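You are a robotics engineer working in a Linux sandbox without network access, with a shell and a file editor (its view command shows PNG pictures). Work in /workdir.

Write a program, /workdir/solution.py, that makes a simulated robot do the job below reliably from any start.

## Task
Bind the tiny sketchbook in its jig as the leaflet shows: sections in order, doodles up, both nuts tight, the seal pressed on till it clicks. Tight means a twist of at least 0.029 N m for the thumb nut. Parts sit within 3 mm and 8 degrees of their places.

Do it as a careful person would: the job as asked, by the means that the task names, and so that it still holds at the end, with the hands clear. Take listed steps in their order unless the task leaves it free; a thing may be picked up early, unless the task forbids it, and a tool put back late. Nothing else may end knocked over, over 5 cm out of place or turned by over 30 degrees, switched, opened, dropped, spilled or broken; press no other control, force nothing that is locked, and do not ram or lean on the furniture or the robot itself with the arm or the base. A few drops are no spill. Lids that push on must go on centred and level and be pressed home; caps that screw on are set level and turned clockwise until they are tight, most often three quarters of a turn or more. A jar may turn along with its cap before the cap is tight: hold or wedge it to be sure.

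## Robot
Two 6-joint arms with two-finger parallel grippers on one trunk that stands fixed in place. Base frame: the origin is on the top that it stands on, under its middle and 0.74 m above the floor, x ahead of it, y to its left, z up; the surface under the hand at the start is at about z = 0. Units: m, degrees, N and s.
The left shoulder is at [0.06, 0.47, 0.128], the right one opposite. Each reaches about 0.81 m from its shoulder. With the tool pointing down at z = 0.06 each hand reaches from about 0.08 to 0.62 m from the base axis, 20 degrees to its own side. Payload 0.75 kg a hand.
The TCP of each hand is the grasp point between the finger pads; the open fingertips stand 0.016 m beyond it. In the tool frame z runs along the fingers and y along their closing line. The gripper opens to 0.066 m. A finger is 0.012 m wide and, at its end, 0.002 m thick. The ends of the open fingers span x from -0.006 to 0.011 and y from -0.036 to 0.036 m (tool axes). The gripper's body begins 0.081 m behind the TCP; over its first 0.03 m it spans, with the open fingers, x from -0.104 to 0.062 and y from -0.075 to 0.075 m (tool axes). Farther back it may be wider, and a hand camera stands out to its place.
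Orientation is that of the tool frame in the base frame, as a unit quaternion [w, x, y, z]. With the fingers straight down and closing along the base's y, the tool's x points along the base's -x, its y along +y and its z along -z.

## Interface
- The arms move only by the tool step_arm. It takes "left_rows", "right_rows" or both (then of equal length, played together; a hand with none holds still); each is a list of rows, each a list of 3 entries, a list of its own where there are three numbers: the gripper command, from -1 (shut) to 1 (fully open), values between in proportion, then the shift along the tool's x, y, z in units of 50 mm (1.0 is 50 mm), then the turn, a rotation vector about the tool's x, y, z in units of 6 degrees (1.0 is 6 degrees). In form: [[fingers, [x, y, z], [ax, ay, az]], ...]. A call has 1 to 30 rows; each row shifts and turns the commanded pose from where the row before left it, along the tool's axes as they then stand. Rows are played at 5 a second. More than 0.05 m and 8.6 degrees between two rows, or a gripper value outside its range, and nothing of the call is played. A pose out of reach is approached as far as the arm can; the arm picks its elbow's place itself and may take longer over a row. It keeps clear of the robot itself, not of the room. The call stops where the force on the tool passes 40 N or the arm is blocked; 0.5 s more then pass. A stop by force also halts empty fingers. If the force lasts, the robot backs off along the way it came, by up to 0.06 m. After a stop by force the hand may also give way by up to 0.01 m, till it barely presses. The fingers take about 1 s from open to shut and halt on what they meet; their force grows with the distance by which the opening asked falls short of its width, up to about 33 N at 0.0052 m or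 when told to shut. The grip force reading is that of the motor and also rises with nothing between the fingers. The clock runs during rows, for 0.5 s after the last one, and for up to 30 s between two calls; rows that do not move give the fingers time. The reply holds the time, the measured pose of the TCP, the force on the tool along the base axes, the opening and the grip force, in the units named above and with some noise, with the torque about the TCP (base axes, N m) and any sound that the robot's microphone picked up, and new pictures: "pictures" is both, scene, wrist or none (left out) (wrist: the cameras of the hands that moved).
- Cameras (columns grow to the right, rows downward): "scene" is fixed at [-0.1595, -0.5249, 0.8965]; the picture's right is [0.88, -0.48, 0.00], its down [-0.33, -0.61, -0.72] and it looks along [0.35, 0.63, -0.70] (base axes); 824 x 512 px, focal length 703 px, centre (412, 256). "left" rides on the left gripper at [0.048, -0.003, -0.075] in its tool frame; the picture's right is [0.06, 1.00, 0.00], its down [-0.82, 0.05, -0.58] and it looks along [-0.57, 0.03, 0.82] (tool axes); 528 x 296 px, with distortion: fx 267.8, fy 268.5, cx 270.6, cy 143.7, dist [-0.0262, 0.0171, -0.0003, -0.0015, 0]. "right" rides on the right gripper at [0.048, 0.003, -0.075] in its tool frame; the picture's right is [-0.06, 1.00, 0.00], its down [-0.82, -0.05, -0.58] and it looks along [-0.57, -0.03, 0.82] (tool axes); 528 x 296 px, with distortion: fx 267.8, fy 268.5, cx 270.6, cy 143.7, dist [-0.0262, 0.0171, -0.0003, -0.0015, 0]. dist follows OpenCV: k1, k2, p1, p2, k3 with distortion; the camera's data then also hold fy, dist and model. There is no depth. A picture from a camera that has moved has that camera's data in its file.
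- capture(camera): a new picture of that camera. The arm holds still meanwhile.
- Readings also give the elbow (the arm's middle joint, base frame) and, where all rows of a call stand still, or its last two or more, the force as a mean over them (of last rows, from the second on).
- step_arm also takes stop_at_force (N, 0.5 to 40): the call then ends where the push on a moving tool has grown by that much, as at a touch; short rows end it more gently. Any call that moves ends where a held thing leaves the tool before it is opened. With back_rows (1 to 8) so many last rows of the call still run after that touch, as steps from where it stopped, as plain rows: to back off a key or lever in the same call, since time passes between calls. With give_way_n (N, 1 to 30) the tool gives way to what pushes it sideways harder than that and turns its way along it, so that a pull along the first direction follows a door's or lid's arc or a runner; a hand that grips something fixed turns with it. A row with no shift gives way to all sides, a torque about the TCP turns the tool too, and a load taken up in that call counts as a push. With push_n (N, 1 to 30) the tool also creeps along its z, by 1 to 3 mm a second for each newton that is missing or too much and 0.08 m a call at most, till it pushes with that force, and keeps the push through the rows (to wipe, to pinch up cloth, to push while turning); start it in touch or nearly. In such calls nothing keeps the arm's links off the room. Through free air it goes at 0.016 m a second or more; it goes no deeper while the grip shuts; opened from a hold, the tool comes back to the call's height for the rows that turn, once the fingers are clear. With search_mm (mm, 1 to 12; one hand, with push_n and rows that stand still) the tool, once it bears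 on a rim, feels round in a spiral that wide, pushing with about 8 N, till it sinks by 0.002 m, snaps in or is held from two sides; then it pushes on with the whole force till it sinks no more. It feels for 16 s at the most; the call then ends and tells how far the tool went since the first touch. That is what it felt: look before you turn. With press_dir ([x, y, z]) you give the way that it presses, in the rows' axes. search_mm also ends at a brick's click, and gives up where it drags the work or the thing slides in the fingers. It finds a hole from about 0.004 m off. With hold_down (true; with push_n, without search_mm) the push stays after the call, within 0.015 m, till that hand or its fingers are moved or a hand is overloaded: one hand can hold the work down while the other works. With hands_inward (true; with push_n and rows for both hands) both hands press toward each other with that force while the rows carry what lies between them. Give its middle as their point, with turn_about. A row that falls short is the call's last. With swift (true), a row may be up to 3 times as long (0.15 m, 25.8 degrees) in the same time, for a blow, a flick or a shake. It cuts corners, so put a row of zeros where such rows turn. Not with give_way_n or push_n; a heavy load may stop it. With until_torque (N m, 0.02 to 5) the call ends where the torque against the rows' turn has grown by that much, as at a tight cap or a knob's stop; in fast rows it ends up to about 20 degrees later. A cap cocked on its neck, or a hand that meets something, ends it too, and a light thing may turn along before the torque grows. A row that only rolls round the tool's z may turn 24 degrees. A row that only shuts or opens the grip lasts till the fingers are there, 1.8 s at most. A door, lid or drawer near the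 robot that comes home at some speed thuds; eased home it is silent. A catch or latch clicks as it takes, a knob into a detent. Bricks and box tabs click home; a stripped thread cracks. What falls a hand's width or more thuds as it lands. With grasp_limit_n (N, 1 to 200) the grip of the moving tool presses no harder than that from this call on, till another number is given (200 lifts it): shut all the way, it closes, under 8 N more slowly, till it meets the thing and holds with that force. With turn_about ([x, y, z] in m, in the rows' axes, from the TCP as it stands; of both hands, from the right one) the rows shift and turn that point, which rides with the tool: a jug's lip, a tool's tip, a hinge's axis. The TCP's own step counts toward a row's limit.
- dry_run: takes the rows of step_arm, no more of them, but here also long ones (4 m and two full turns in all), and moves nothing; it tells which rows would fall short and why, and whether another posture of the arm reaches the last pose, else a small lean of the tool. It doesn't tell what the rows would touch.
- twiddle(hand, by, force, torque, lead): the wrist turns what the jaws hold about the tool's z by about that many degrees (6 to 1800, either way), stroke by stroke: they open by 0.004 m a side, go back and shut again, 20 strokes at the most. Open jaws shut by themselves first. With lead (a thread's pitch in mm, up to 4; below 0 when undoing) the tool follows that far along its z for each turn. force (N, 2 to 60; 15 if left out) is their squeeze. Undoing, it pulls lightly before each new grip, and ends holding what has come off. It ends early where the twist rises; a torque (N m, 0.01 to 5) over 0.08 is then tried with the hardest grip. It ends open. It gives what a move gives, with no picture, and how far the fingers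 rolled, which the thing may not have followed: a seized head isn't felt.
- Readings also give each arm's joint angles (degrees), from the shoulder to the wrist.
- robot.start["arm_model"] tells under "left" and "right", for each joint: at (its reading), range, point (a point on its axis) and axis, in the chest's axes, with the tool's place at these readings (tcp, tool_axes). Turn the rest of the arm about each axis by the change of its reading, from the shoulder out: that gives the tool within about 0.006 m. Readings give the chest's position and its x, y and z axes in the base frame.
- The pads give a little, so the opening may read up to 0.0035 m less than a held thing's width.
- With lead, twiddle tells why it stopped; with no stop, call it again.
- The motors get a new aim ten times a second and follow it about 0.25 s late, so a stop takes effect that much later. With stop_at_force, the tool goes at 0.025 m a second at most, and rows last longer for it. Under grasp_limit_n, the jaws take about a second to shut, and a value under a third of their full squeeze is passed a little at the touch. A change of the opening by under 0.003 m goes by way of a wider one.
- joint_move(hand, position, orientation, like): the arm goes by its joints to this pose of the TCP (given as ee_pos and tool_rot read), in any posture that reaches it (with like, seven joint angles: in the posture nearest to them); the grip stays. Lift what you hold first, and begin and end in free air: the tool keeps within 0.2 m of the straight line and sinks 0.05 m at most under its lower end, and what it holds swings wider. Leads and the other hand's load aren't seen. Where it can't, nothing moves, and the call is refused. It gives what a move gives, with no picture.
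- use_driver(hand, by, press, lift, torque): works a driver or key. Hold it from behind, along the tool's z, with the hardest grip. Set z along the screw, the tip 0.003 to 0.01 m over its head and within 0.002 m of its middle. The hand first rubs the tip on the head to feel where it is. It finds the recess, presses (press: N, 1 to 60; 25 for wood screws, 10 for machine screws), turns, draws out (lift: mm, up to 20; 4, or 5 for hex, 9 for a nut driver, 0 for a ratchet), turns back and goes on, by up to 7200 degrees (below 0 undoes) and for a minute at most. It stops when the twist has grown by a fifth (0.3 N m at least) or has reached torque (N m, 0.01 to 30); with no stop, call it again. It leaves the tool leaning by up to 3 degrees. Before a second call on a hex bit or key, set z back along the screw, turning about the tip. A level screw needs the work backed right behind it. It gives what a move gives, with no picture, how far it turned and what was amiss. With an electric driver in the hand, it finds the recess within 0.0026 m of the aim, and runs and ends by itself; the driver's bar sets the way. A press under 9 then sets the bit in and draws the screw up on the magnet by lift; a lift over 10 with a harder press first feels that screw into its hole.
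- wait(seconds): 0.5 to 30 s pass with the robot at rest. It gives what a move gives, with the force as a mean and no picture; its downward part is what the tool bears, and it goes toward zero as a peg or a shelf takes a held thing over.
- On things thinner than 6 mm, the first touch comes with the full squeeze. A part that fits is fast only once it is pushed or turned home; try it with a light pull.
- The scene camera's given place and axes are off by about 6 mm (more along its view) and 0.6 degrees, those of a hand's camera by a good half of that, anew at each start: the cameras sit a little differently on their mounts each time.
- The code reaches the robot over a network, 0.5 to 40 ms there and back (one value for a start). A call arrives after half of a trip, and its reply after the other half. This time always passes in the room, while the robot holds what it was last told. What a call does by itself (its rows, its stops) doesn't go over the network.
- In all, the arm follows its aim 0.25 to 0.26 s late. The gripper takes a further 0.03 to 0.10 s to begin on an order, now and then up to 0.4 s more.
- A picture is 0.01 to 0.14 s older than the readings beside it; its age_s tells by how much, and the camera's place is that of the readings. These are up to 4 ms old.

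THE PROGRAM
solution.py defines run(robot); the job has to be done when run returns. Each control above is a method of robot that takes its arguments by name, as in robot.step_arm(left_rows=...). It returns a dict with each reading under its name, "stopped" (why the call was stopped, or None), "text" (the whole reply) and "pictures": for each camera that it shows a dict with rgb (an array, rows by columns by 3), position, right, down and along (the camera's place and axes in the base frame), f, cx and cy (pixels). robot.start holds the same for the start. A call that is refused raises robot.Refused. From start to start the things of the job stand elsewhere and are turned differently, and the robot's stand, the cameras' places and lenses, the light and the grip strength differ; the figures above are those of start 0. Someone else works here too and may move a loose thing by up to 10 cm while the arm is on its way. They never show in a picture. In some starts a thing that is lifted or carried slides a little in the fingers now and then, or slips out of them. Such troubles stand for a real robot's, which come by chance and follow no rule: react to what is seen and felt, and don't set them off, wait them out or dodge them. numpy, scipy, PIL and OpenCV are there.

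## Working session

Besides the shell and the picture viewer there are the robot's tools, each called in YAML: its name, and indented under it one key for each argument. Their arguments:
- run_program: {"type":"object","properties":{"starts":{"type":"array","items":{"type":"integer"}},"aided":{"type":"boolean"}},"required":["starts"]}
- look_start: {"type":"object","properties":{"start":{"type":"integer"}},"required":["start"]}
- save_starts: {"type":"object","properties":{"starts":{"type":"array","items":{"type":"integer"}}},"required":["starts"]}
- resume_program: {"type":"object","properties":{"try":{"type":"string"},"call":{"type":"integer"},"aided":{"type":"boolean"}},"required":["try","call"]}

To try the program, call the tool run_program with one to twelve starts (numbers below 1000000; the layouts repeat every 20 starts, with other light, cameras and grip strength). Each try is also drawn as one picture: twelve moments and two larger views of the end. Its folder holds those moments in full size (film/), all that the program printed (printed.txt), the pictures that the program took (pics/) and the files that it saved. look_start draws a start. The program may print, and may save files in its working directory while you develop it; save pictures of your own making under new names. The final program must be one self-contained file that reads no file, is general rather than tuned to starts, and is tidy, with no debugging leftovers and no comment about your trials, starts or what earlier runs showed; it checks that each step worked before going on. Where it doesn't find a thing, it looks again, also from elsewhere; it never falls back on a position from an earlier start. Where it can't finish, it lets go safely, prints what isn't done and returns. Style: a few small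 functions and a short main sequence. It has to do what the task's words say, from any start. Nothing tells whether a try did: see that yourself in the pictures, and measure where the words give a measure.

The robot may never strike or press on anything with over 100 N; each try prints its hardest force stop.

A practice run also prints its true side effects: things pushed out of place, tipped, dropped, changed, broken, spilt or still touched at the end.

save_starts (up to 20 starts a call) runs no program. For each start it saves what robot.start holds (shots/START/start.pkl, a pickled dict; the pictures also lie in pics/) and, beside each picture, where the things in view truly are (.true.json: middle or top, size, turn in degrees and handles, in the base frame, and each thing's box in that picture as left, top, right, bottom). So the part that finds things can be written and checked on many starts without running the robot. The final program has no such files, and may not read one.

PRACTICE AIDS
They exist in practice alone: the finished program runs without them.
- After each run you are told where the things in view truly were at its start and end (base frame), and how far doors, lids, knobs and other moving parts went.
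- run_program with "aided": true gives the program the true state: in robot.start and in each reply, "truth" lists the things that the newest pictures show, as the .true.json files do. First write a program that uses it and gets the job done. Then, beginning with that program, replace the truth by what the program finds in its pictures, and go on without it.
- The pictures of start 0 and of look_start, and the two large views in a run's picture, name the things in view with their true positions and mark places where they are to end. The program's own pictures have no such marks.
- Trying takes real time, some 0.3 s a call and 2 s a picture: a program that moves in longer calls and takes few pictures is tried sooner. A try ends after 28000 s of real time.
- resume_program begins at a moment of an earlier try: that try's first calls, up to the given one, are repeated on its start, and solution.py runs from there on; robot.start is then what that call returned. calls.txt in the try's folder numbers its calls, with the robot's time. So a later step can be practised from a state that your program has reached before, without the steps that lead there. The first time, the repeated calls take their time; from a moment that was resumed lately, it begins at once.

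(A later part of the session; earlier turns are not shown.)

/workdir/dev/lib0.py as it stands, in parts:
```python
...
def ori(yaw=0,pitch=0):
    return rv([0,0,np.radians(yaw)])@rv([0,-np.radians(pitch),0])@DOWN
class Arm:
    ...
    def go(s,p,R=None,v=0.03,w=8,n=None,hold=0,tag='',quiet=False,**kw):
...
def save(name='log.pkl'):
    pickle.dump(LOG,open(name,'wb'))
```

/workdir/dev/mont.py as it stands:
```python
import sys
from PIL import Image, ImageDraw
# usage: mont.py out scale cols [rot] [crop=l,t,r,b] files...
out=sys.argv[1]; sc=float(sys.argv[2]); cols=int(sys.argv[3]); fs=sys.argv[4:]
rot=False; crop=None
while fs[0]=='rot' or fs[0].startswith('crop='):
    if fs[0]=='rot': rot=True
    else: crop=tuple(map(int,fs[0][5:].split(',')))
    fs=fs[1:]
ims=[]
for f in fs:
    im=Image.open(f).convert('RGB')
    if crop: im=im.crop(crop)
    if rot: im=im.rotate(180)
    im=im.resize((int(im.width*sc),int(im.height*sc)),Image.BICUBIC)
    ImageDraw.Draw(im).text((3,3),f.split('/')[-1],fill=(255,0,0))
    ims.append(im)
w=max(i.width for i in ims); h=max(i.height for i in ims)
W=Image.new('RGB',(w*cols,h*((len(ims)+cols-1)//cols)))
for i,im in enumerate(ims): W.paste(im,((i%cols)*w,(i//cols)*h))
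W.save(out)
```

View /workdir/tmp/a.png

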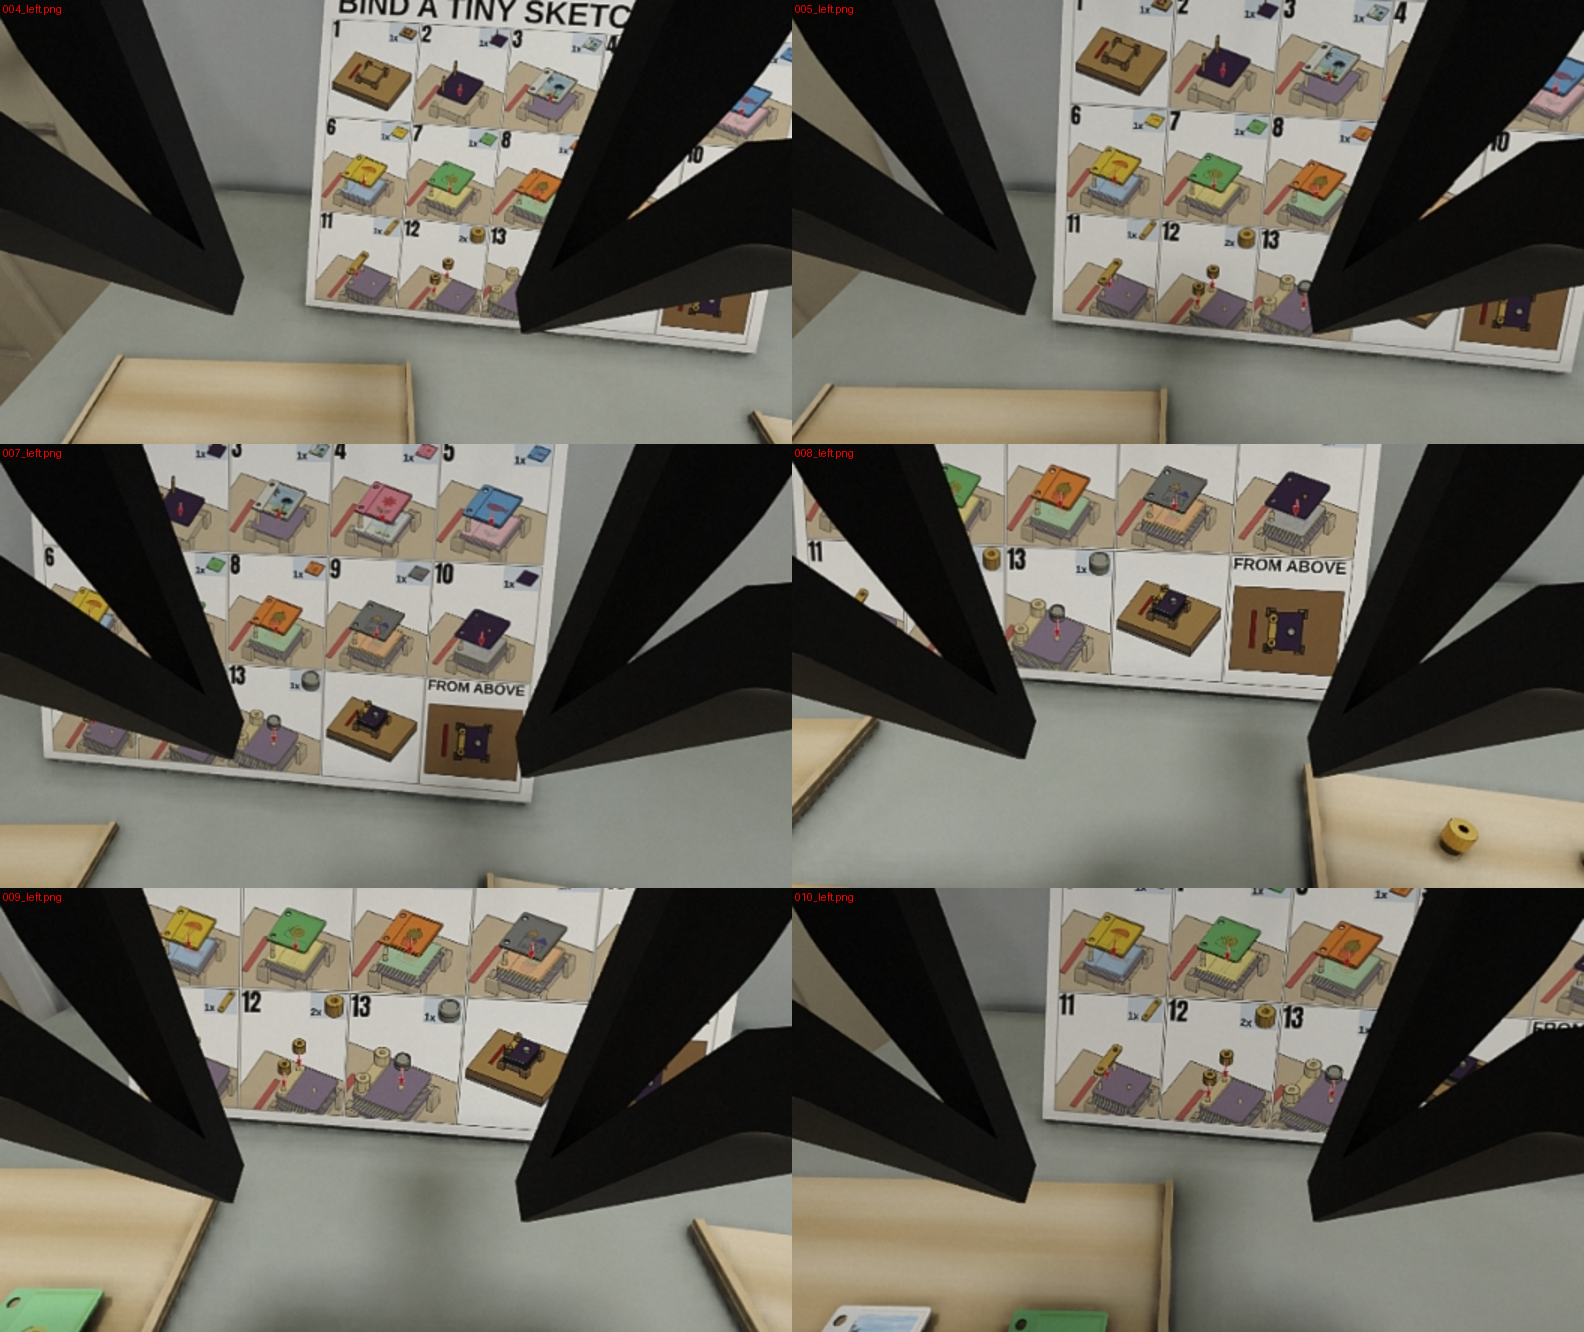

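View /workdir/tmp/b.png

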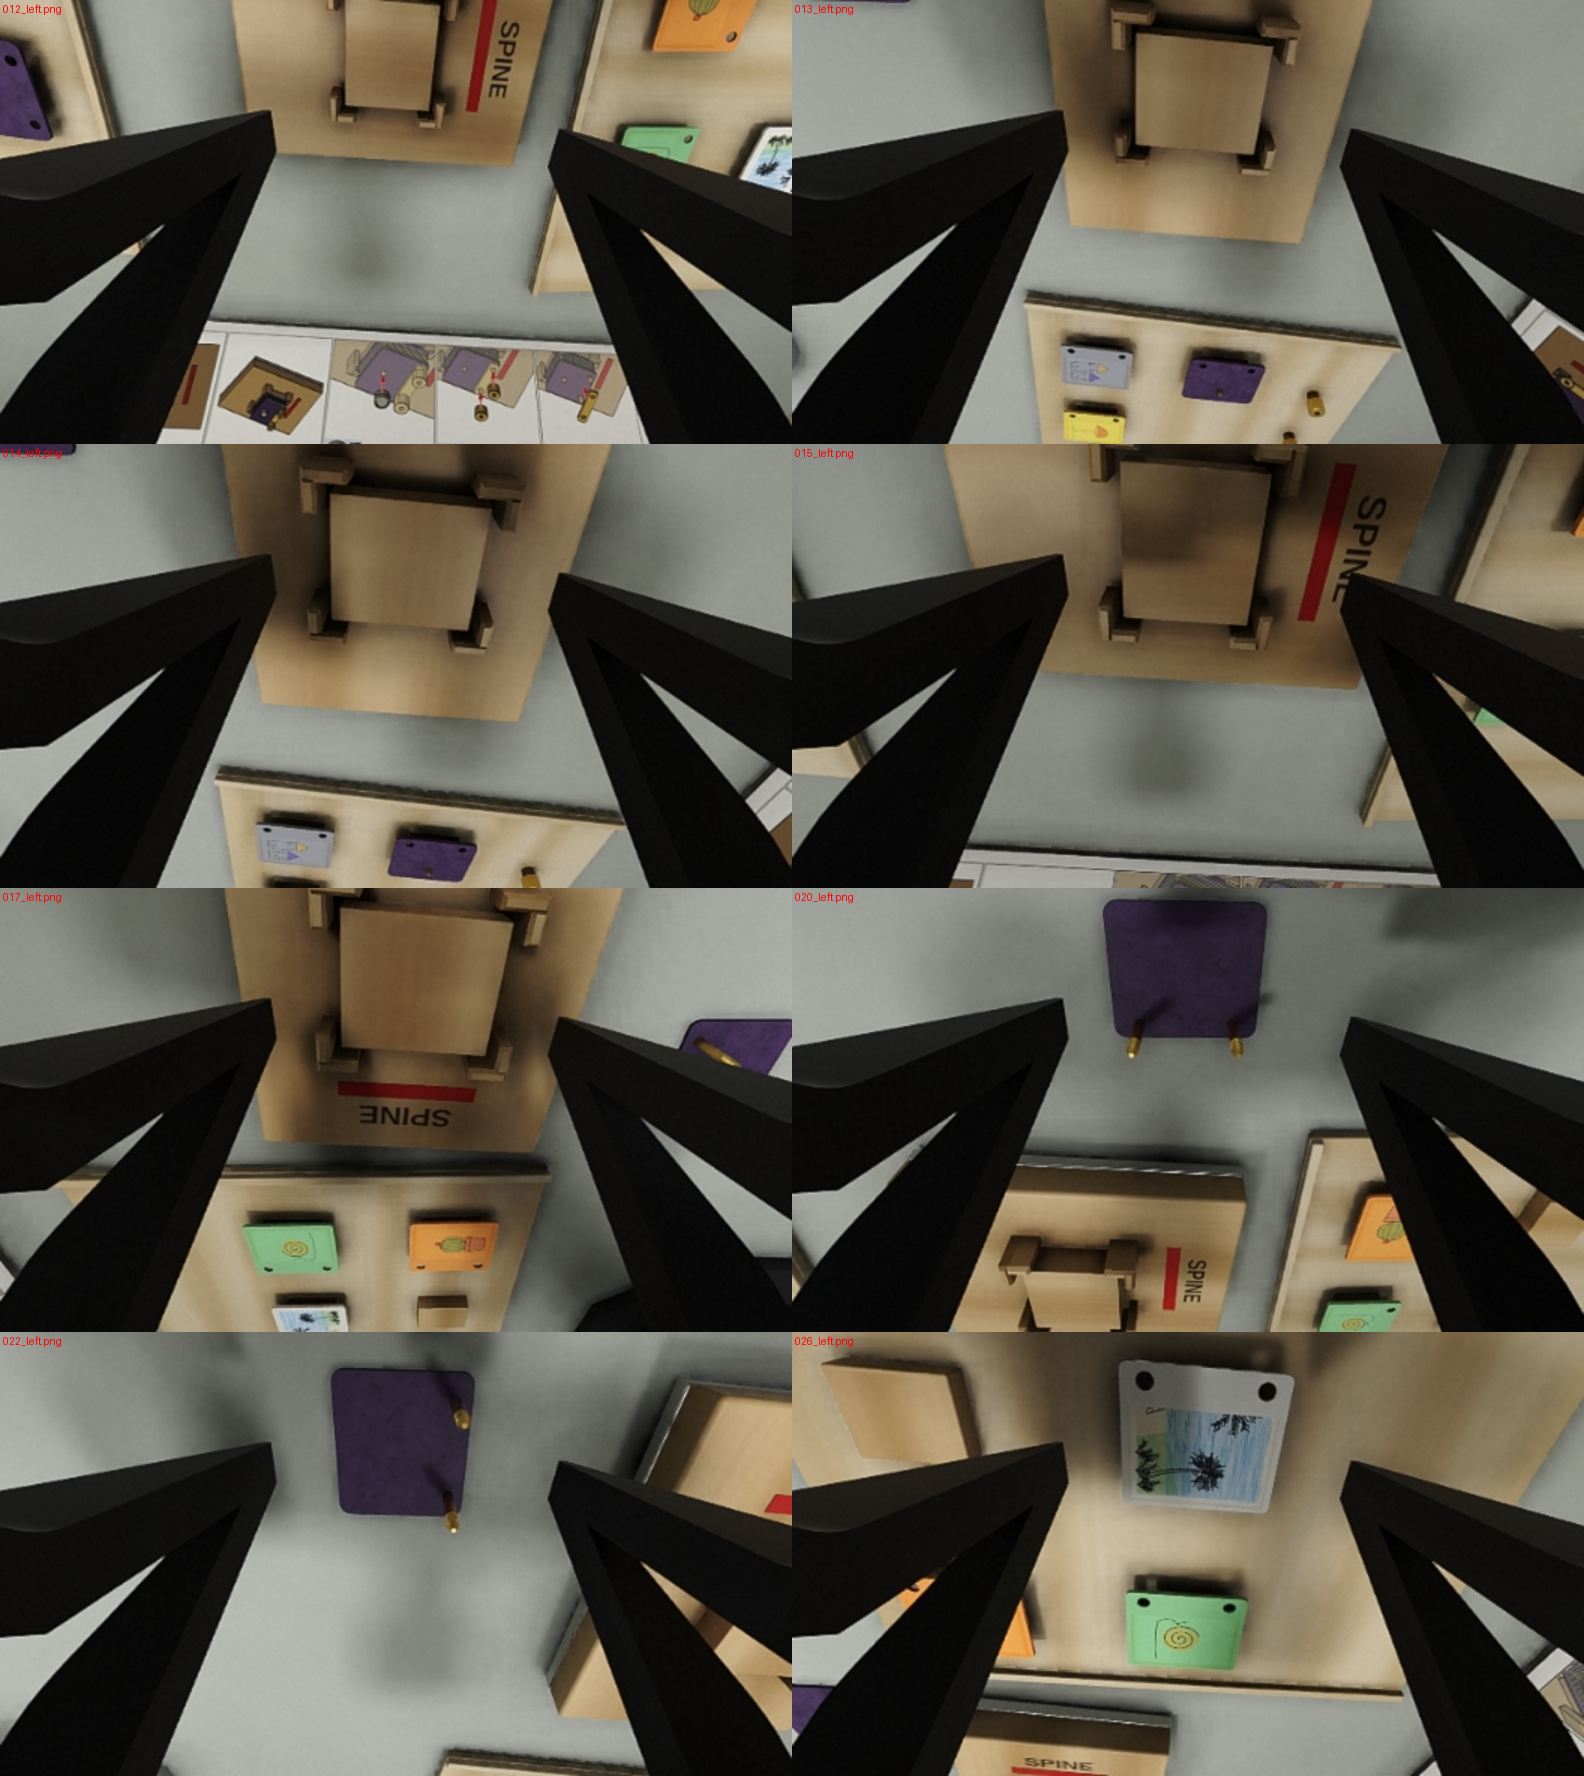

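```bash
cd /workdir/runs/003_start0/pics; python3 /workdir/dev/mont.py /workdir/tmp/a.png 3 2 crop=130,0,400,160 031_right.png 032_right.png 033_right.png 034_right.png 022_left.png 014_left.png
```

```text
(no output)
```

View /workdir/tmp/a.png

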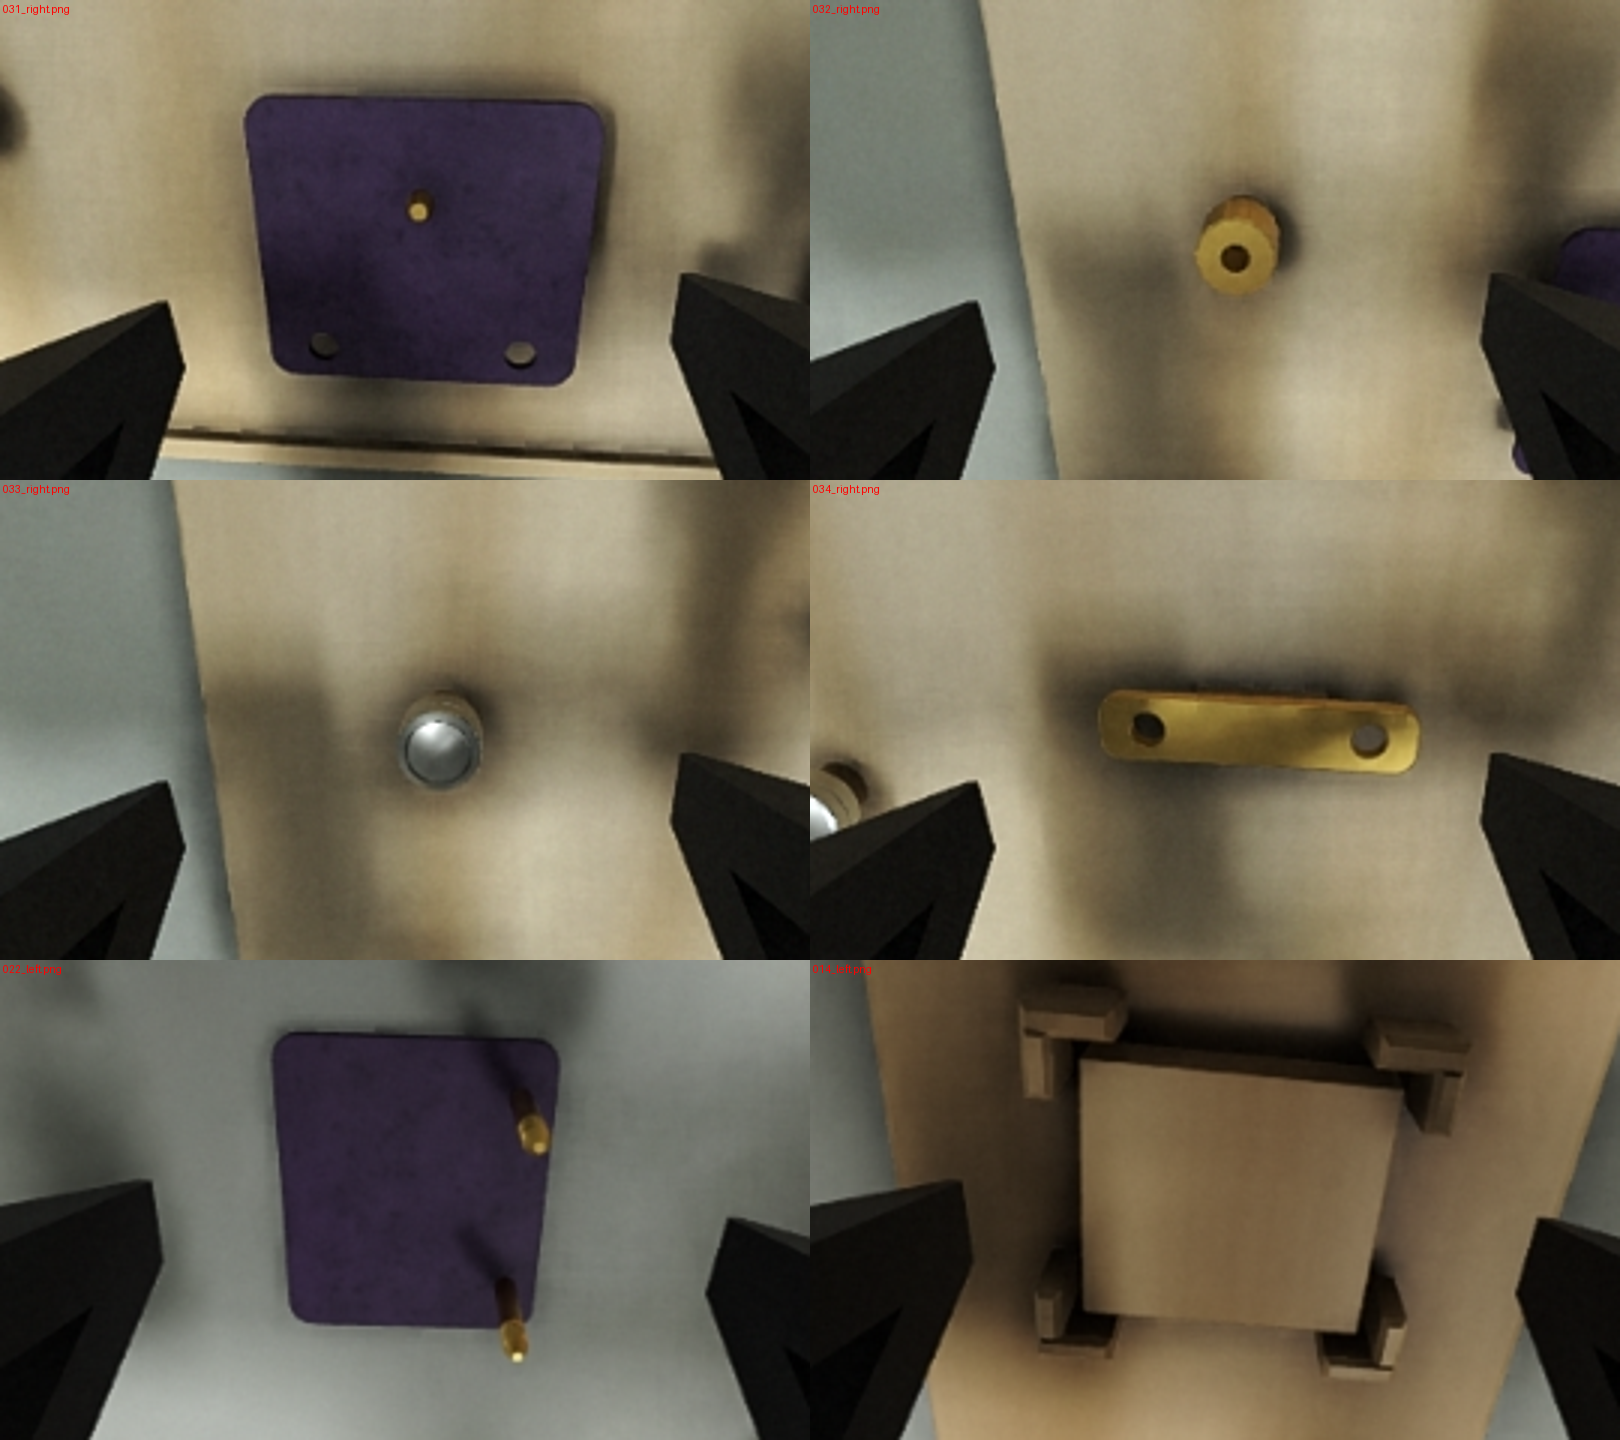

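```bash
cd /workdir/dev; cat > e2.py <<'E'
def run(robot):
    L=Arm(robot,'left')
    J=np.array([0.31,0.2,0])
    L.go([0.31,0.3,0.2],ori(-45,0),tag='mv')
    L.go(J+[0,0,0.12],ori(-90,0),tag='mv')
    # joint friction: small steps along each axis
    base=J+[0,0.0,0.09]
    L.go(base,tag='mv')
    for ax in range(3):
        for d in [2,4,6,8,10,12,10,8,6,4,2,0,-2,-4,-6,-8,-10,-8,-6,-4,-2,0]:
            e=np.zeros(3); e[ax]=d*1e-3
            L.go(base+e,tag='ax%d'%ax)
    for i in range(4):
        L.go(L.cp,hold=9,tag='hold')
    for yaw,pitch,off,z in [(-90,0,(0,0.02),0.075),(-90,0,(0,0.03),0.12),(-90,25,(0,0.04),0.06),(-45,20,(-0.03,0.03),0.065),(0,25,(-0.04,0),0.06),(0,0,(-0.03,0),0.10),(45,20,(-0.03,-0.03),0.065),(90,0,(0,-0.02),0.085),(90,-20,(0,0),0.075),(0,-25,(0,0),0.075),(-90,-25,(0,0),0.07),(-135,0,(0.02,0.02),0.085),(-180,0,(0.02,0),0.085)]:
        try:
            L.go(J+[off[0],off[1],z],ori(yaw,pitch),pictures='wrist',tag='jig')
        except robot.Refused as e: print(e)
    L.go(J+[0,0,0.15],ori(-90,0),tag='mv')
    for g in [1,0.5,0,-0.5,-0.8,-1,1]:
        L.g=g; L.go(L.cp,hold=4,pictures='wrist',tag='fing')
    save()
E
cat lib0.py e2.py > ../solution.py
```

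```text
(no output)
```

run_program:
  starts: [0]

```text
start 0: the program ran to its end; ended at 100 s after 94 calls; force stops 0; side effects: none; picture: runs/004_start0/film.png
truly, at the start (base frame, m): back cover middle [0.174, 0.239, 0.013], turned -176.0 degrees; page section middle [0.355, 0.429, 0.016], turned -86.0 degrees; page section middle [0.247, -0.146, 0.016], turned -95.0 degrees; page section middle [0.266, 0.501, 0.016], turned -86.0 degrees; page section middle [0.253, -0.068, 0.016], turned -95.0 degrees; page section middle [0.361, 0.351, 0.016], turned -86.0 degrees; page section middle [0.277, 0.345, 0.016], turned -86.0 degrees; page section middle [0.259, 0.01, 0.016], turned -95.0 degrees; front cover middle [0.343, 0.003, 0.018], turned -95.0 degrees; spine strip middle [0.331, -0.152, 0.017], turned -95.0 degrees; thumb nut middle [0.413, -0.021, 0.017], turned -95.0 degrees; thumb nut middle [0.409, -0.08, 0.017], turned -95.0 degrees; round seal middle [0.404, -0.14, 0.016], turned -95.0 degrees; yellow t-shirt middle [0.311, -0.379, 0.037], its own corners (two of the hem, then the upper outer ends) [[0.23, -0.334, 0.002], [0.398, -0.31, 0.012], [0.376, -0.364, 0.001], [0.276, -0.38, 0.001]], the middle of its top edge [0.398, -0.439, 0.006], 19% lying open; binding parts board middle [0.345, 0.428, 0.008], turned -86.0 degrees; binding jig middle [0.31, 0.2, 0.02], turned -90.0 degrees
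truly, at the end (base frame, m): back cover middle [0.174, 0.239, 0.013], turned -176.0 degrees; page section middle [0.355, 0.429, 0.016], turned -86.0 degrees; page section middle [0.247, -0.146, 0.016], turned -95.0 degrees; page section middle [0.266, 0.501, 0.016], turned -86.0 degrees; page section middle [0.253, -0.068, 0.016], turned -95.0 degrees; page section middle [0.361, 0.351, 0.016], turned -86.0 degrees; page section middle [0.277, 0.345, 0.016], turned -86.0 degrees; page section middle [0.259, 0.01, 0.016], turned -95.0 degrees; front cover middle [0.343, 0.003, 0.018], turned -95.0 degrees; spine strip middle [0.331, -0.152, 0.017], turned -95.0 degrees; thumb nut middle [0.413, -0.021, 0.017], turned -95.0 degrees; thumb nut middle [0.409, -0.08, 0.017], turned -95.0 degrees; round seal middle [0.404, -0.14, 0.016], turned -95.0 degrees; binding jig middle [0.31, 0.2, 0.02], turned -90.0 degrees; yellow t-shirt middle [0.311, -0.379, 0.037], its own corners (two of the hem, then the upper outer ends) [[0.23, -0.334, 0.002], [0.398, -0.31, 0.012], [0.376, -0.364, 0.001], [0.276, -0.38, 0.001]], the middle of its top edge [0.398, -0.439, 0.006], 19% lying open; binding parts board middle [0.345, 0.428, 0.008], turned -86.0 degrees
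[ 51.    2.7   0.  112.3  -0.8  65.1  50.9] F [-6.1  7.4 -1.5] w 0.066 0.0 
jig      t=72.1 cmd [0.28  0.17  0.065] err mm [ 0.4  3.6 -1.6] deg [0.5 0.1 0.1] q [ 63.5  13.9   0.  107.  -20.6  67.6 117.9] F [-4.7 10.6 -1.2] w 0.066 0.1 
jig      t=74.0 cmd [0.31  0.18  0.085] err mm [-0.5  3.  -8.3] deg [ 1.9  0.2 -0.3] q [ 49.5  11.4   0.  105.2  -1.1  65.  139.7] F [ 2.9 -4.3 -4.8] w 0.066 0.0 
jig      t=75.2 cmd [0.31  0.2   0.075] err mm [ 1.2  0.7 -4.5] deg [ 1.4  0.1 -0.6] q [ 39.1   2.9   0.  120.4  20.3  46.8 115.8] F [ 9.4 -8.8 -1.8] w 0.066 0.1 
jig      t=78.1 cmd [0.31  0.2   0.075] err mm [-0.7  2.7 -0.7] deg [ 0.5 -0.2  0.5] q [38.8 20.1  0.  96.4 15.2 83.7 35. ] F [-10.    7.6   0.1] w 0.066 0.0 
jig      t=81.0 cmd [0.31 0.2  0.07] err mm [ 2.2  1.3 -7.9] deg [1.1 0.6 0.3] q [ 54.5  23.1   0.   94.5 -14.3  84.8 -31.2] F [  8.6 -12.2  -3. ] w 0.066 0.0 
jig      t=83.0 cmd [0.33  0.22  0.085] err mm [ 2.3  1.2 -5.1] deg [1.2 0.  0.2] q [ 42.9   8.7   0.  108.3  -1.1  63.9 -91.5] F [10.4 -9.5 -0.4] w 0.066 0.0 
jig      t=84.7 cmd [0.33  0.2   0.085] err mm [-0.2  3.2 -1.6] deg [ 0.6 -0.3  0.6] q [  45.     9.8    0.   105.9   -0.7   64.5 -134.2] F [-7.2  8.9 -2.1] w 0.066 0.1 
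mv       t=87.6 cmd [0.31 0.2  0.15] err mm [  0.1   2.8 -10.9] deg [ 1.6  0.6 -0.3] q [ 47.2   4.7   0.  101.5  -0.6  75.6 -43. ] F [ 0.9  0.4 -8. ] w 0.066 0.1 
fing     t=89.2 cmd [0.31 0.2  0.15] err mm [  0.3   2.8 -10.1] deg [ 1.6  0.6 -0.3] q [ 47.2   4.6   0.  101.4  -0.6  75.6 -43. ] F [ 0.9 -0.5 -6.8] w 0.066 0.0 
fing     t=90.9 cmd [0.31 0.2  0.15] err mm [ 0.1  2.6 -9.5] deg [ 1.6  0.6 -0.2] q [ 47.3   4.6   0.  101.3  -0.7  75.8 -42.8] F [ 0.8 -0.5 -7. ] w 0.0499 0.1 
fing     t=92.6 cmd [0.31 0.2  0.15] err mm [-0.2  2.1 -8.9] deg [ 1.4  0.7 -0.2] q [ 47.2   4.5   0.  101.3  -0.5  75.8 -42.9] F [ 1.2 -0.9 -6.3] w 0.033 0.0 
fing     t=94.4 cmd [0.31 0.2  0.15] err mm [ 0.   2.  -8.4] deg [ 1.4  0.6 -0.2] q [ 47.3   4.5   0.  101.2  -0.6  75.8 -42.9] F [ 2.4 -2.9 -4.2] w 0.0161 0.1 
fing     t=96.1 cmd [0.31 0.2  0.15] err mm [ 0.4  2.  -7.9] deg [ 1.5  0.5 -0.3] q [ 47.3   4.5   0.  101.2  -0.6  75.8 -42.9] F [ 2.9 -3.6 -3.4] w 0.006 0.1 
fing     t=97.8 cmd [0.31 0.2  0.15] err mm [ 0.7  1.9 -7.6] deg [ 1.4  0.4 -0.3] q [ 47.3   4.4   0.  101.2  -0.6  75.7 -42.9] F [ 4.1 -5.  -1.9] w 0.0 26.1 
fing     t=100.2 cmd [0.31 0.2  0.15] err mm [ 0.7  2.2 -7.4] deg [ 1.4  0.4 -0.3] q [ 47.3   4.4   0.  101.1  -0.7  75.8 -42.9] F [ 5.  -4.5 -1.7] w 0.0655 0.1
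```

```bash
cd /workdir/runs/004_start0; sed -n 3,74p printed.txt | cut -c1-170 | awk '{$2=""; print}' | sed 's/ w 0.066.*//; s/  */ /g'; ls pics | grep png | tr '\n' ' '
```

```text
mv cmd [0.31 0.2 0.09] err mm [2.6 0.9 3.6] deg [ 0.3 -0.5 0.2] q [ 47.1 7.1 0. 107.6 -0.6 65.3 -42.4] F [ 1.6 -1.6 4.2]
ax0 cmd [0.312 0.2 0.09 ] err mm [0.6 1.2 1.3] deg [ 0.5 -0.3 -0. ] q [ 47.1 7.3 0. 107.7 -0.6 65.1 -42.7] F [-1.6 0.9 4. ]
ax0 cmd [0.314 0.2 0.09 ] err mm [-0.8 2.3 0.3] deg [ 0.6 -0.2 -0. ] q [ 46.9 7.5 0. 107.7 -0.6 65.1 -42.9] F [-4.5 5.2 0.5]
ax0 cmd [0.316 0.2 0.09 ] err mm [-2. 2.7 -0.9] deg [ 0.7 -0.1 -0.1] q [ 46.8 7.7 0. 107.7 -0.6 65.1 -43.1] F [-6.8 7.2 -1.2]
ax0 cmd [0.318 0.2 0.09 ] err mm [-2.1 2.4 -1.4] deg [ 0.7 -0.1 -0.1] q [ 46.6 8. 0. 107.3 -0.6 65.1 -43.3] F [-8.5 8.5 -2. ]
ax0 cmd [0.32 0.2 0.09] err mm [-1.1 2.9 -1.7] deg [ 0.7 -0.1 -0. ] q [ 46.2 8.3 0. 107. -0.6 65.1 -43.6] F [-8. 8.3 -2.5]
ax0 cmd [0.322 0.2 0.09 ] err mm [-1.4 2.8 -1.3] deg [ 0.7 -0.1 -0. ] q [ 46. 8.5 0. 106.7 -0.6 65.3 -43.8] F [-7.7 8.4 -2.4]
ax0 cmd [0.32 0.2 0.09] err mm [ 0.7 2.7 -1.6] deg [ 0.7 -0.1 -0. ] q [ 46. 8.6 0. 106.6 -0.6 65.3 -43.8] F [-2.9 3.2 -0.6]
ax0 cmd [0.318 0.2 0.09 ] err mm [ 2.4 2. -1.7] deg [ 0.7 -0.1 0.2] q [ 46.1 8.6 0. 106.6 -0.6 65.3 -43.6] F [-0.7 1.8 -0.4]
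ax0 cmd [0.316 0.2 0.09 ] err mm [ 2.9 1.3 -1.6] deg [ 0.7 -0.1 -0. ] q [ 46.3 8.6 0. 106.6 -0.6 65.3 -43.4] F [ 5.4 -5.3 1.5]
ax0 cmd [0.314 0.2 0.09 ] err mm [ 3.2 0.9 -2.6] deg [ 0.9 0.1 -0. ] q [ 46.6 8.6 0. 106.9 -0.6 65.3 -43.1] F [ 6.9 -7.7 1.5]
ax0 cmd [0.312 0.2 0.09 ] err mm [ 2.7 1.6 -4.7] deg [ 1.1 0.3 -0. ] q [ 46.8 8.6 0. 107.3 -0.6 65.2 -42.9] F [ 9.9 -9.6 -1.6]
ax0 cmd [0.31 0.2 0.09] err mm [ 2.5 1.4 -5.7] deg [ 1.2 0.4 -0. ] q [ 47.1 8.5 0. 107.6 -0.6 65.1 -42.7] F [10.6 -9.6 -0.7]
ax0 cmd [0.308 0.2 0.09 ] err mm [ 2.5 1.4 -5.4] deg [1.2 0.4 0.2] q [ 47.3 8.2 0. 107.9 -0.6 65. -42.4] F [ 9.8 -9. -2.2]
ax0 cmd [0.306 0.2 0.09 ] err mm [ 3.5 2. -5.7] deg [1.2 0.4 0.2] q [ 47.3 8.1 0. 108.2 -0.6 64.9 -42.3] F [ 9.9 -10.4 -1.1]
ax0 cmd [0.304 0.2 0.09 ] err mm [ 3. 1.8 -5. ] deg [1.1 0.3 0.1] q [ 47.6 7.7 0. 108.5 -0.6 64.9 -42. ] F [ 9. -9.9 -0.8]
ax0 cmd [0.302 0.2 0.09 ] err mm [ 2.5 1.8 -5.1] deg [1.2 0.4 0.1] q [ 47.9 7.5 0. 108.8 -0.6 64.9 -41.8] F [10.3 -9.5 -0.6]
ax0 cmd [0.3 0.2 0.09] err mm [ 2.9 1.2 -5.4] deg [ 1.2 0.4 -0. ] q [ 48.2 7.4 0. 109. -0.6 64.8 -41.6] F [ 9.5 -10.1 -0.6]
ax0 cmd [0.302 0.2 0.09 ] err mm [ 0.5 1.6 -5.5] deg [ 1.2 0.4 -0. ] q [ 48.2 7.3 0. 109.2 -0.6 64.7 -41.6] F [ 5.7 -5.2 -1.4]
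ax0 cmd [0.304 0.2 0.09 ] err mm [-1.2 2.1 -5.4] deg [ 1.2 0.4 -0.2] q [ 48.1 7.3 0. 109.2 -0.6 64.7 -41.7] F [ 0.1 -2.4 -2.9]
ax0 cmd [0.306 0.2 0.09 ] err mm [-1.4 3.5 -5.3] deg [ 1.2 0.4 -0. ] q [ 47.7 7.3 0. 109.2 -0.6 64.7 -42. ] F [-2.5 3.1 -3.7]
ax0 cmd [0.308 0.2 0.09 ] err mm [-1.6 3.9 -4.5] deg [ 1.1 0.3 -0. ] q [ 47.5 7.3 0. 109. -0.6 64.7 -42.2] F [-5.1 5.4 -3. ]
ax0 cmd [0.31 0.2 0.09] err mm [-1.5 3.4 -2.8] deg [ 0.8 0.2 -0. ] q [ 47.3 7.3 0. 108.6 -0.6 64.8 -42.5] F [-7.6 6.5 -2.9]
ax1 cmd [0.31 0.202 0.09 ] err mm [-0.9 1.5 -2.7] deg [ 0.8 0.2 -0. ] q [ 47.2 7.3 0. 108.6 -0.6 64.8 -42.6] F [-1. 1.7 -0.4]
ax1 cmd [0.31 0.204 0.09 ] err mm [ 0. 0.4 -2.5] deg [ 0.8 0.2 -0. ] q [ 47. 7.3 0. 108.6 -0.6 64.8 -42.8] F [ 1.1 -3.4 0.1]
ax1 cmd [0.31 0.206 0.09 ] err mm [ 1.1 -0.2 -2.7] deg [ 0.8 0.2 -0. ] q [ 46.7 7.3 0. 108.6 -0.6 64.8 -43.1] F [ 6.1 -6.4 1.3]
ax1 cmd [0.31 0.208 0.09 ] err mm [ 0.7 0.1 -4.5] deg [ 1. 0.3 -0.1] q [ 46.5 7.3 0. 109. -0.6 64.7 -43.3] F [ 7.1 -8.6 0.1]
ax1 cmd [0.31 0.21 0.09] err mm [ 0.9 0.2 -5.7] deg [ 1.2 0.4 -0. ] q [ 46.3 7.2 0. 109.3 -0.6 64.6 -43.5] F [ 9.4 -10.5 -0.9]
ax1 cmd [0.31 0.212 0.09 ] err mm [ 0.8 0.6 -5.8] deg [ 1.2 0.4 -0. ] q [ 46.1 7. 0. 109.7 -0.6 64.5 -43.7] F [ 9.3 -10.3 -0.9]
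ax1 cmd [0.31 0.21 0.09] err mm [ 0.7 2.6 -5.8] deg [ 1.2 0.4 -0. ] q [ 46.1 6.9 0. 109.7 -0.6 64.5 -43.7] F [ 5.4 -5. -3.3]
ax1 cmd [0.31 0.208 0.09 ] err mm [ 0.6 4.4 -5.7] deg [1.2 0.4 0.1] q [ 46.1 6.9 0. 109.7 -0.6 64.5 -43.6] F [ 0.6 -0.4 -2.6]
ax1 cmd [0.31 0.206 0.09 ] err mm [-0.3 5.6 -5.5] deg [1.2 0.4 0.1] q [ 46.3 6.9 0. 109.7 -0.6 64.5 -43.4] F [-3.5 4.3 -2.8]
ax1 cmd [0.31 0.204 0.09 ] err mm [-0.3 4.7 -4. ] deg [ 0.9 0.2 -0. ] q [ 46.6 6.9 0. 109.4 -0.6 64.5 -43.2] F [-5. 6.2 -3.9]
ax1 cmd [0.31 0.202 0.09 ] err mm [ 0.4 4.5 -1.9] deg [ 0.6 0. -0. ] q [ 46.7 6.9 0. 108.9 -0.6 64.8 -43. ] F [-6.9 8.2 -3.6]
ax1 cmd [0.31 0.2 0.09] err mm [ 0.2 4.1 -1.5] deg [0.6 0. 0.1] q [ 47. 7.2 0. 108.5 -0.6 64.9 -42.7] F [-7.2 9.4 -2.3]
ax1 cmd [0.31 0.198 0.09 ] err mm [ 0.2 4.9 -2.4] deg [0.8 0. 0.1] q [ 47.2 7.4 0. 108.3 -0.6 64.9 -42.5] F [-7.4 8.4 -1.8]
ax1 cmd [0.31 0.196 0.09 ] err mm [ 0.3 4.4 -1.5] deg [ 0.7 -0.1 0.2] q [ 47.4 7.7 0. 107.8 -0.6 65. -42.3] F [-7.4 7.4 -3. ]
ax1 cmd [0.31 0.194 0.09 ] err mm [ 0.5 4.9 -2. ] deg [0.6 0. 0.2] q [ 47.5 7.9 0. 107.6 -0.6 65. -42.2] F [-7.8 9. -1.8]
ax1 cmd [0.31 0.192 0.09 ] err mm [ 0.4 4.1 -1.8] deg [ 0.7 -0.1 0.2] q [ 47.9 8.2 0. 107.2 -0.6 65.1 -41.9] F [-8.5 8.4 -2. ]
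ax1 cmd [0.31 0.19 0.09] err mm [ 0.5 4.3 -1.3] deg [ 0.6 -0.1 0.2] q [ 48. 8.4 0. 106.8 -0.6 65.2 -41.7] F [-7.2 9.1 -1.5]
ax1 cmd [0.31 0.192 0.09 ] err mm [ 0.5 2.1 -1.4] deg [ 0.6 -0.1 0.2] q [ 48. 8.4 0. 106.8 -0.6 65.2 -41.7] F [-2.4 2.3 0.9]
ax1 cmd [0.31 0.194 0.09 ] err mm [ 0.8 0.5 -1.4] deg [ 0.6 -0.1 -0. ] q [ 47.9 8.4 0. 106.8 -0.6 65.2 -41.9] F [ 2.9 -2.9 1.7]
ax1 cmd [0.31 0.196 0.09 ] err mm [ 1.4 0.2 -1.9] deg [ 0.6 0. -0. ] q [ 47.7 8.4 0. 107. -0.6 65.2 -42. ] F [ 6.4 -6.8 2.3]
ax1 cmd [0.31 0.198 0.09 ] err mm [ 1. 0.2 -3.7] deg [ 1. 0.2 -0. ] q [ 47.6 8.4 0. 107.3 -0.6 65.2 -42.2] F [ 6.7 -9.2 0.8]
ax1 cmd [0.31 0.2 0.09] err mm [ 1.3 0.5 -5.1] deg [ 1.1 0.3 -0. ] q [ 47.3 8.4 0. 107.7 -0.6 65. -42.5] F [ 8.2 -9.2 -0.2]
ax2 cmd [0.31 0.2 0.092] err mm [ 1.1 0.8 -6.9] deg [ 1.1 0.4 -0. ] q [ 47.3 8.3 0. 107.7 -0.6 65.1 -42.5] F [ 5.6 -7.7 -3.9]
ax2 cmd [0.31 0.2 0.094] err mm [ 0.2 1.5 -7.5] deg [ 1.1 0.5 -0. ] q [ 47.3 8.1 0. 107.7 -0.6 65.5 -42.5] F [ 5.4 -4.7 -4.8]
ax2 cmd [0.31 0.2 0.096] err mm [-0.4 2.2 -8.9] deg [ 1.4 0.6 -0. ] q [ 47.3 8. 0. 107.7 -0.6 65.8 -42.5] F [ 3.9 -3.6 -5.9]
ax2 cmd [0.31 0.2 0.098] err mm [ -0.9 3. -10. ] deg [ 1.5 0.7 -0. ] q [ 47.3 7.9 0. 107.7 -0.6 66.1 -42.5] F [ 2.1 -1.4 -6.5]
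ax2 cmd [0.31 0.2 0.1 ] err mm [ -1.2 3.2 -10.5] deg [ 1.6 0.8 -0. ] q [ 47.3 7.8 0. 107.5 -0.6 66.5 -42.5] F [-0.1 0.4 -8.7]
ax2 cmd [0.31 0.2 0.102] err mm [-1.6 3.6 -9.7] deg [ 1.6 0.8 -0. ] q [ 47.3 7.5 0. 107.4 -0.6 67. -42.5] F [-0.3 -0.9 -7.6]
ax2 cmd [0.31 0.2 0.1 ] err mm [-1.5 3.5 -7.4] deg [ 1.6 0.8 -0. ] q [ 47.3 7.4 0. 107.3 -0.6 67. -42.5] F [ 0.4 0. -5.9]
ax2 cmd [0.31 0.2 0.098] err mm [-0.4 2.5 -5.5] deg [ 1.1 0.5 -0. ] q [ 47.3 7.4 0. 107.3 -0.6 66.5 -42.5] F [ 4.2 -5.2 -1.8]
ax2 cmd [0.31 0.2 0.096] err mm [ 0.5 1.5 -3.7] deg [ 1. 0.2 -0. ] q [ 47.3 7.4 0. 107.3 -0.6 66.2 -42.5] F [ 3.6 -4.4 0.3]
ax2 cmd [0.31 0.2 0.094] err mm [ 1.1 0.6 -1.7] deg [ 0.6 0. -0. ] q [ 47.3 7.4 0. 107.3 -0.6 65.8 -42.5] F [ 4.4 -5.5 2.5]
ax2 cmd [0.31 0.2 0.092] err mm [ 1.2 0.5 -0.5] deg [ 0.6 -0.1 -0. ] q [ 47.3 7.4 0. 107.6 -0.6 65.4 -42.5] F [ 2.9 -3.9 3. ]
ax2 cmd [0.31 0.2 0.09] err mm [1.3 0.6 0.2] deg [ 0.5 -0.2 -0. ] q [ 47.3 7.4 0. 107.8 -0.6 65. -42.5] F [ 3.5 -4.1 3.8]
ax2 cmd [0.31 0.2 0.088] err mm [1.2 0.8 1.4] deg [ 0.3 -0.3 -0. ] q [ 47.3 7.4 0. 108. -0.6 64.8 -42.5] F [ 2.1 -2.6 4.4]
ax2 cmd [0.31 0.2 0.086] err mm [1.6 0.4 2.9] deg [ 0.2 -0.4 -0. ] q [ 47.3 7.5 0. 108. -0.6 64.5 -42.5] F [-0.4 -0.7 5.9]
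ax2 cmd [0.31 0.2 0.084] err mm [ 2.2 -0.1 2.9] deg [ 0.2 -0.5 -0. ] q [ 47.3 7.7 0. 108.2 -0.6 64. -42.5] F [ 2. -1.7 5.7]
ax2 cmd [0.31 0.2 0.082] err mm [ 2.5 -0.5 2.8] deg [ 0.2 -0.5 -0. ] q [ 47.3 7.9 0. 108.3 -0.6 63.6 -42.5] F [ 1.4 -1.3 4.9]
ax2 cmd [0.31 0.2 0.08] err mm [ 2.2 -0.3 3.1] deg [ 0.2 -0.5 -0. ] q [ 47.3 8. 0. 108.6 -0.6 63.3 -42.5] F [ 2.4 -1.2 5.3]
ax2 cmd [0.31 0.2 0.082] err mm [2. 0. 1.] deg [ 0.2 -0.4 -0. ] q [ 47.2 8. 0. 108.6 -0.6 63.4 -42.5] F [-1.7 0.6 1.2]
ax2 cmd [0.31 0.2 0.084] err mm [ 1.1 1. -1.1] deg [ 0.5 -0.2 -0. ] q [ 47.2 8. 0. 108.6 -0.6 63.6 -42.5] F [-1.3 0.8 -0.7]
ax2 cmd [0.31 0.2 0.086] err mm [ 0.7 1.5 -3.1] deg [ 0.6 -0.1 -0. ] q [ 47.2 8. 0. 108.6 -0.6 63.8 -42.5] F [-0.5 0.4 -1.7]
ax2 cmd [0.31 0.2 0.088] err mm [ 0. 2.3 -5. ] deg [ 0.9 0.2 -0. ] q [ 47.2 8. 0. 108.6 -0.6 64.2 -42.5] F [-1.9 1.8 -4. ]
ax2 cmd [0.31 0.2 0.09] err mm [-0.7 3.1 -6.7] deg [ 1.1 0.4 -0. ] q [ 47.2 8. 0. 108.5 -0.6 64.7 -42.5] F [-3. 2.1 -3.9]
hold cmd [0.31 0.2 0.09] err mm [-0.5 2.8 -6.2] deg [ 1.1 0.4 -0. ] q [ 47.2 7.9 0. 108.4 -0.6 64.8 -42.5] F [-1.8 1.4 -4.2]
hold cmd [0.31 0.2 0.09] err mm [-0.2 2.5 -5.7] deg [ 1.1 0.3 -0. ] q [ 47.2 7.9 0. 108.3 -0.6 64.8 -42.5] F [-0.5 -0.2 -2.9]
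hold cmd [0.31 0.2 0.09] err mm [-0.1 2.5 -4.9] deg [ 1. 0.3 -0. ] q [ 47.2 7.9 0. 108.3 -0.6 64.8 -42.5] F [-0.8 1.1 -2.9]
hold cmd [0.31 0.2 0.09] err mm [ 0. 2.4 -4.5] deg [ 1. 0.2 -0. ] q [ 47.2 7.9 0. 108.2 -0.6 64.8 -42.6] F [ 0. -0.2 -4.1]
jig cmd [0.31 0.22 0.075] err mm [ 1.6 0.5 -4.9] deg [1.1 0.4 0.2] q [ 45. 7.3 0. 112.2 -0.6 61.5 -44.7] F [ 10.1 -10.1 -2.1]
000_left.png 000_right.png 000_scene.png 086_left.png 087_left.png 088_left.png 089_left.png 090_left.png 092_left.png 093_left.png 094_left.png 096_left.png 097_left.png 098_left.png 100_left.png 101_left.png 104_left.png 105_left.png 106_left.png 107_left.png 109_left.png 110_left.png 111_left.png 
```

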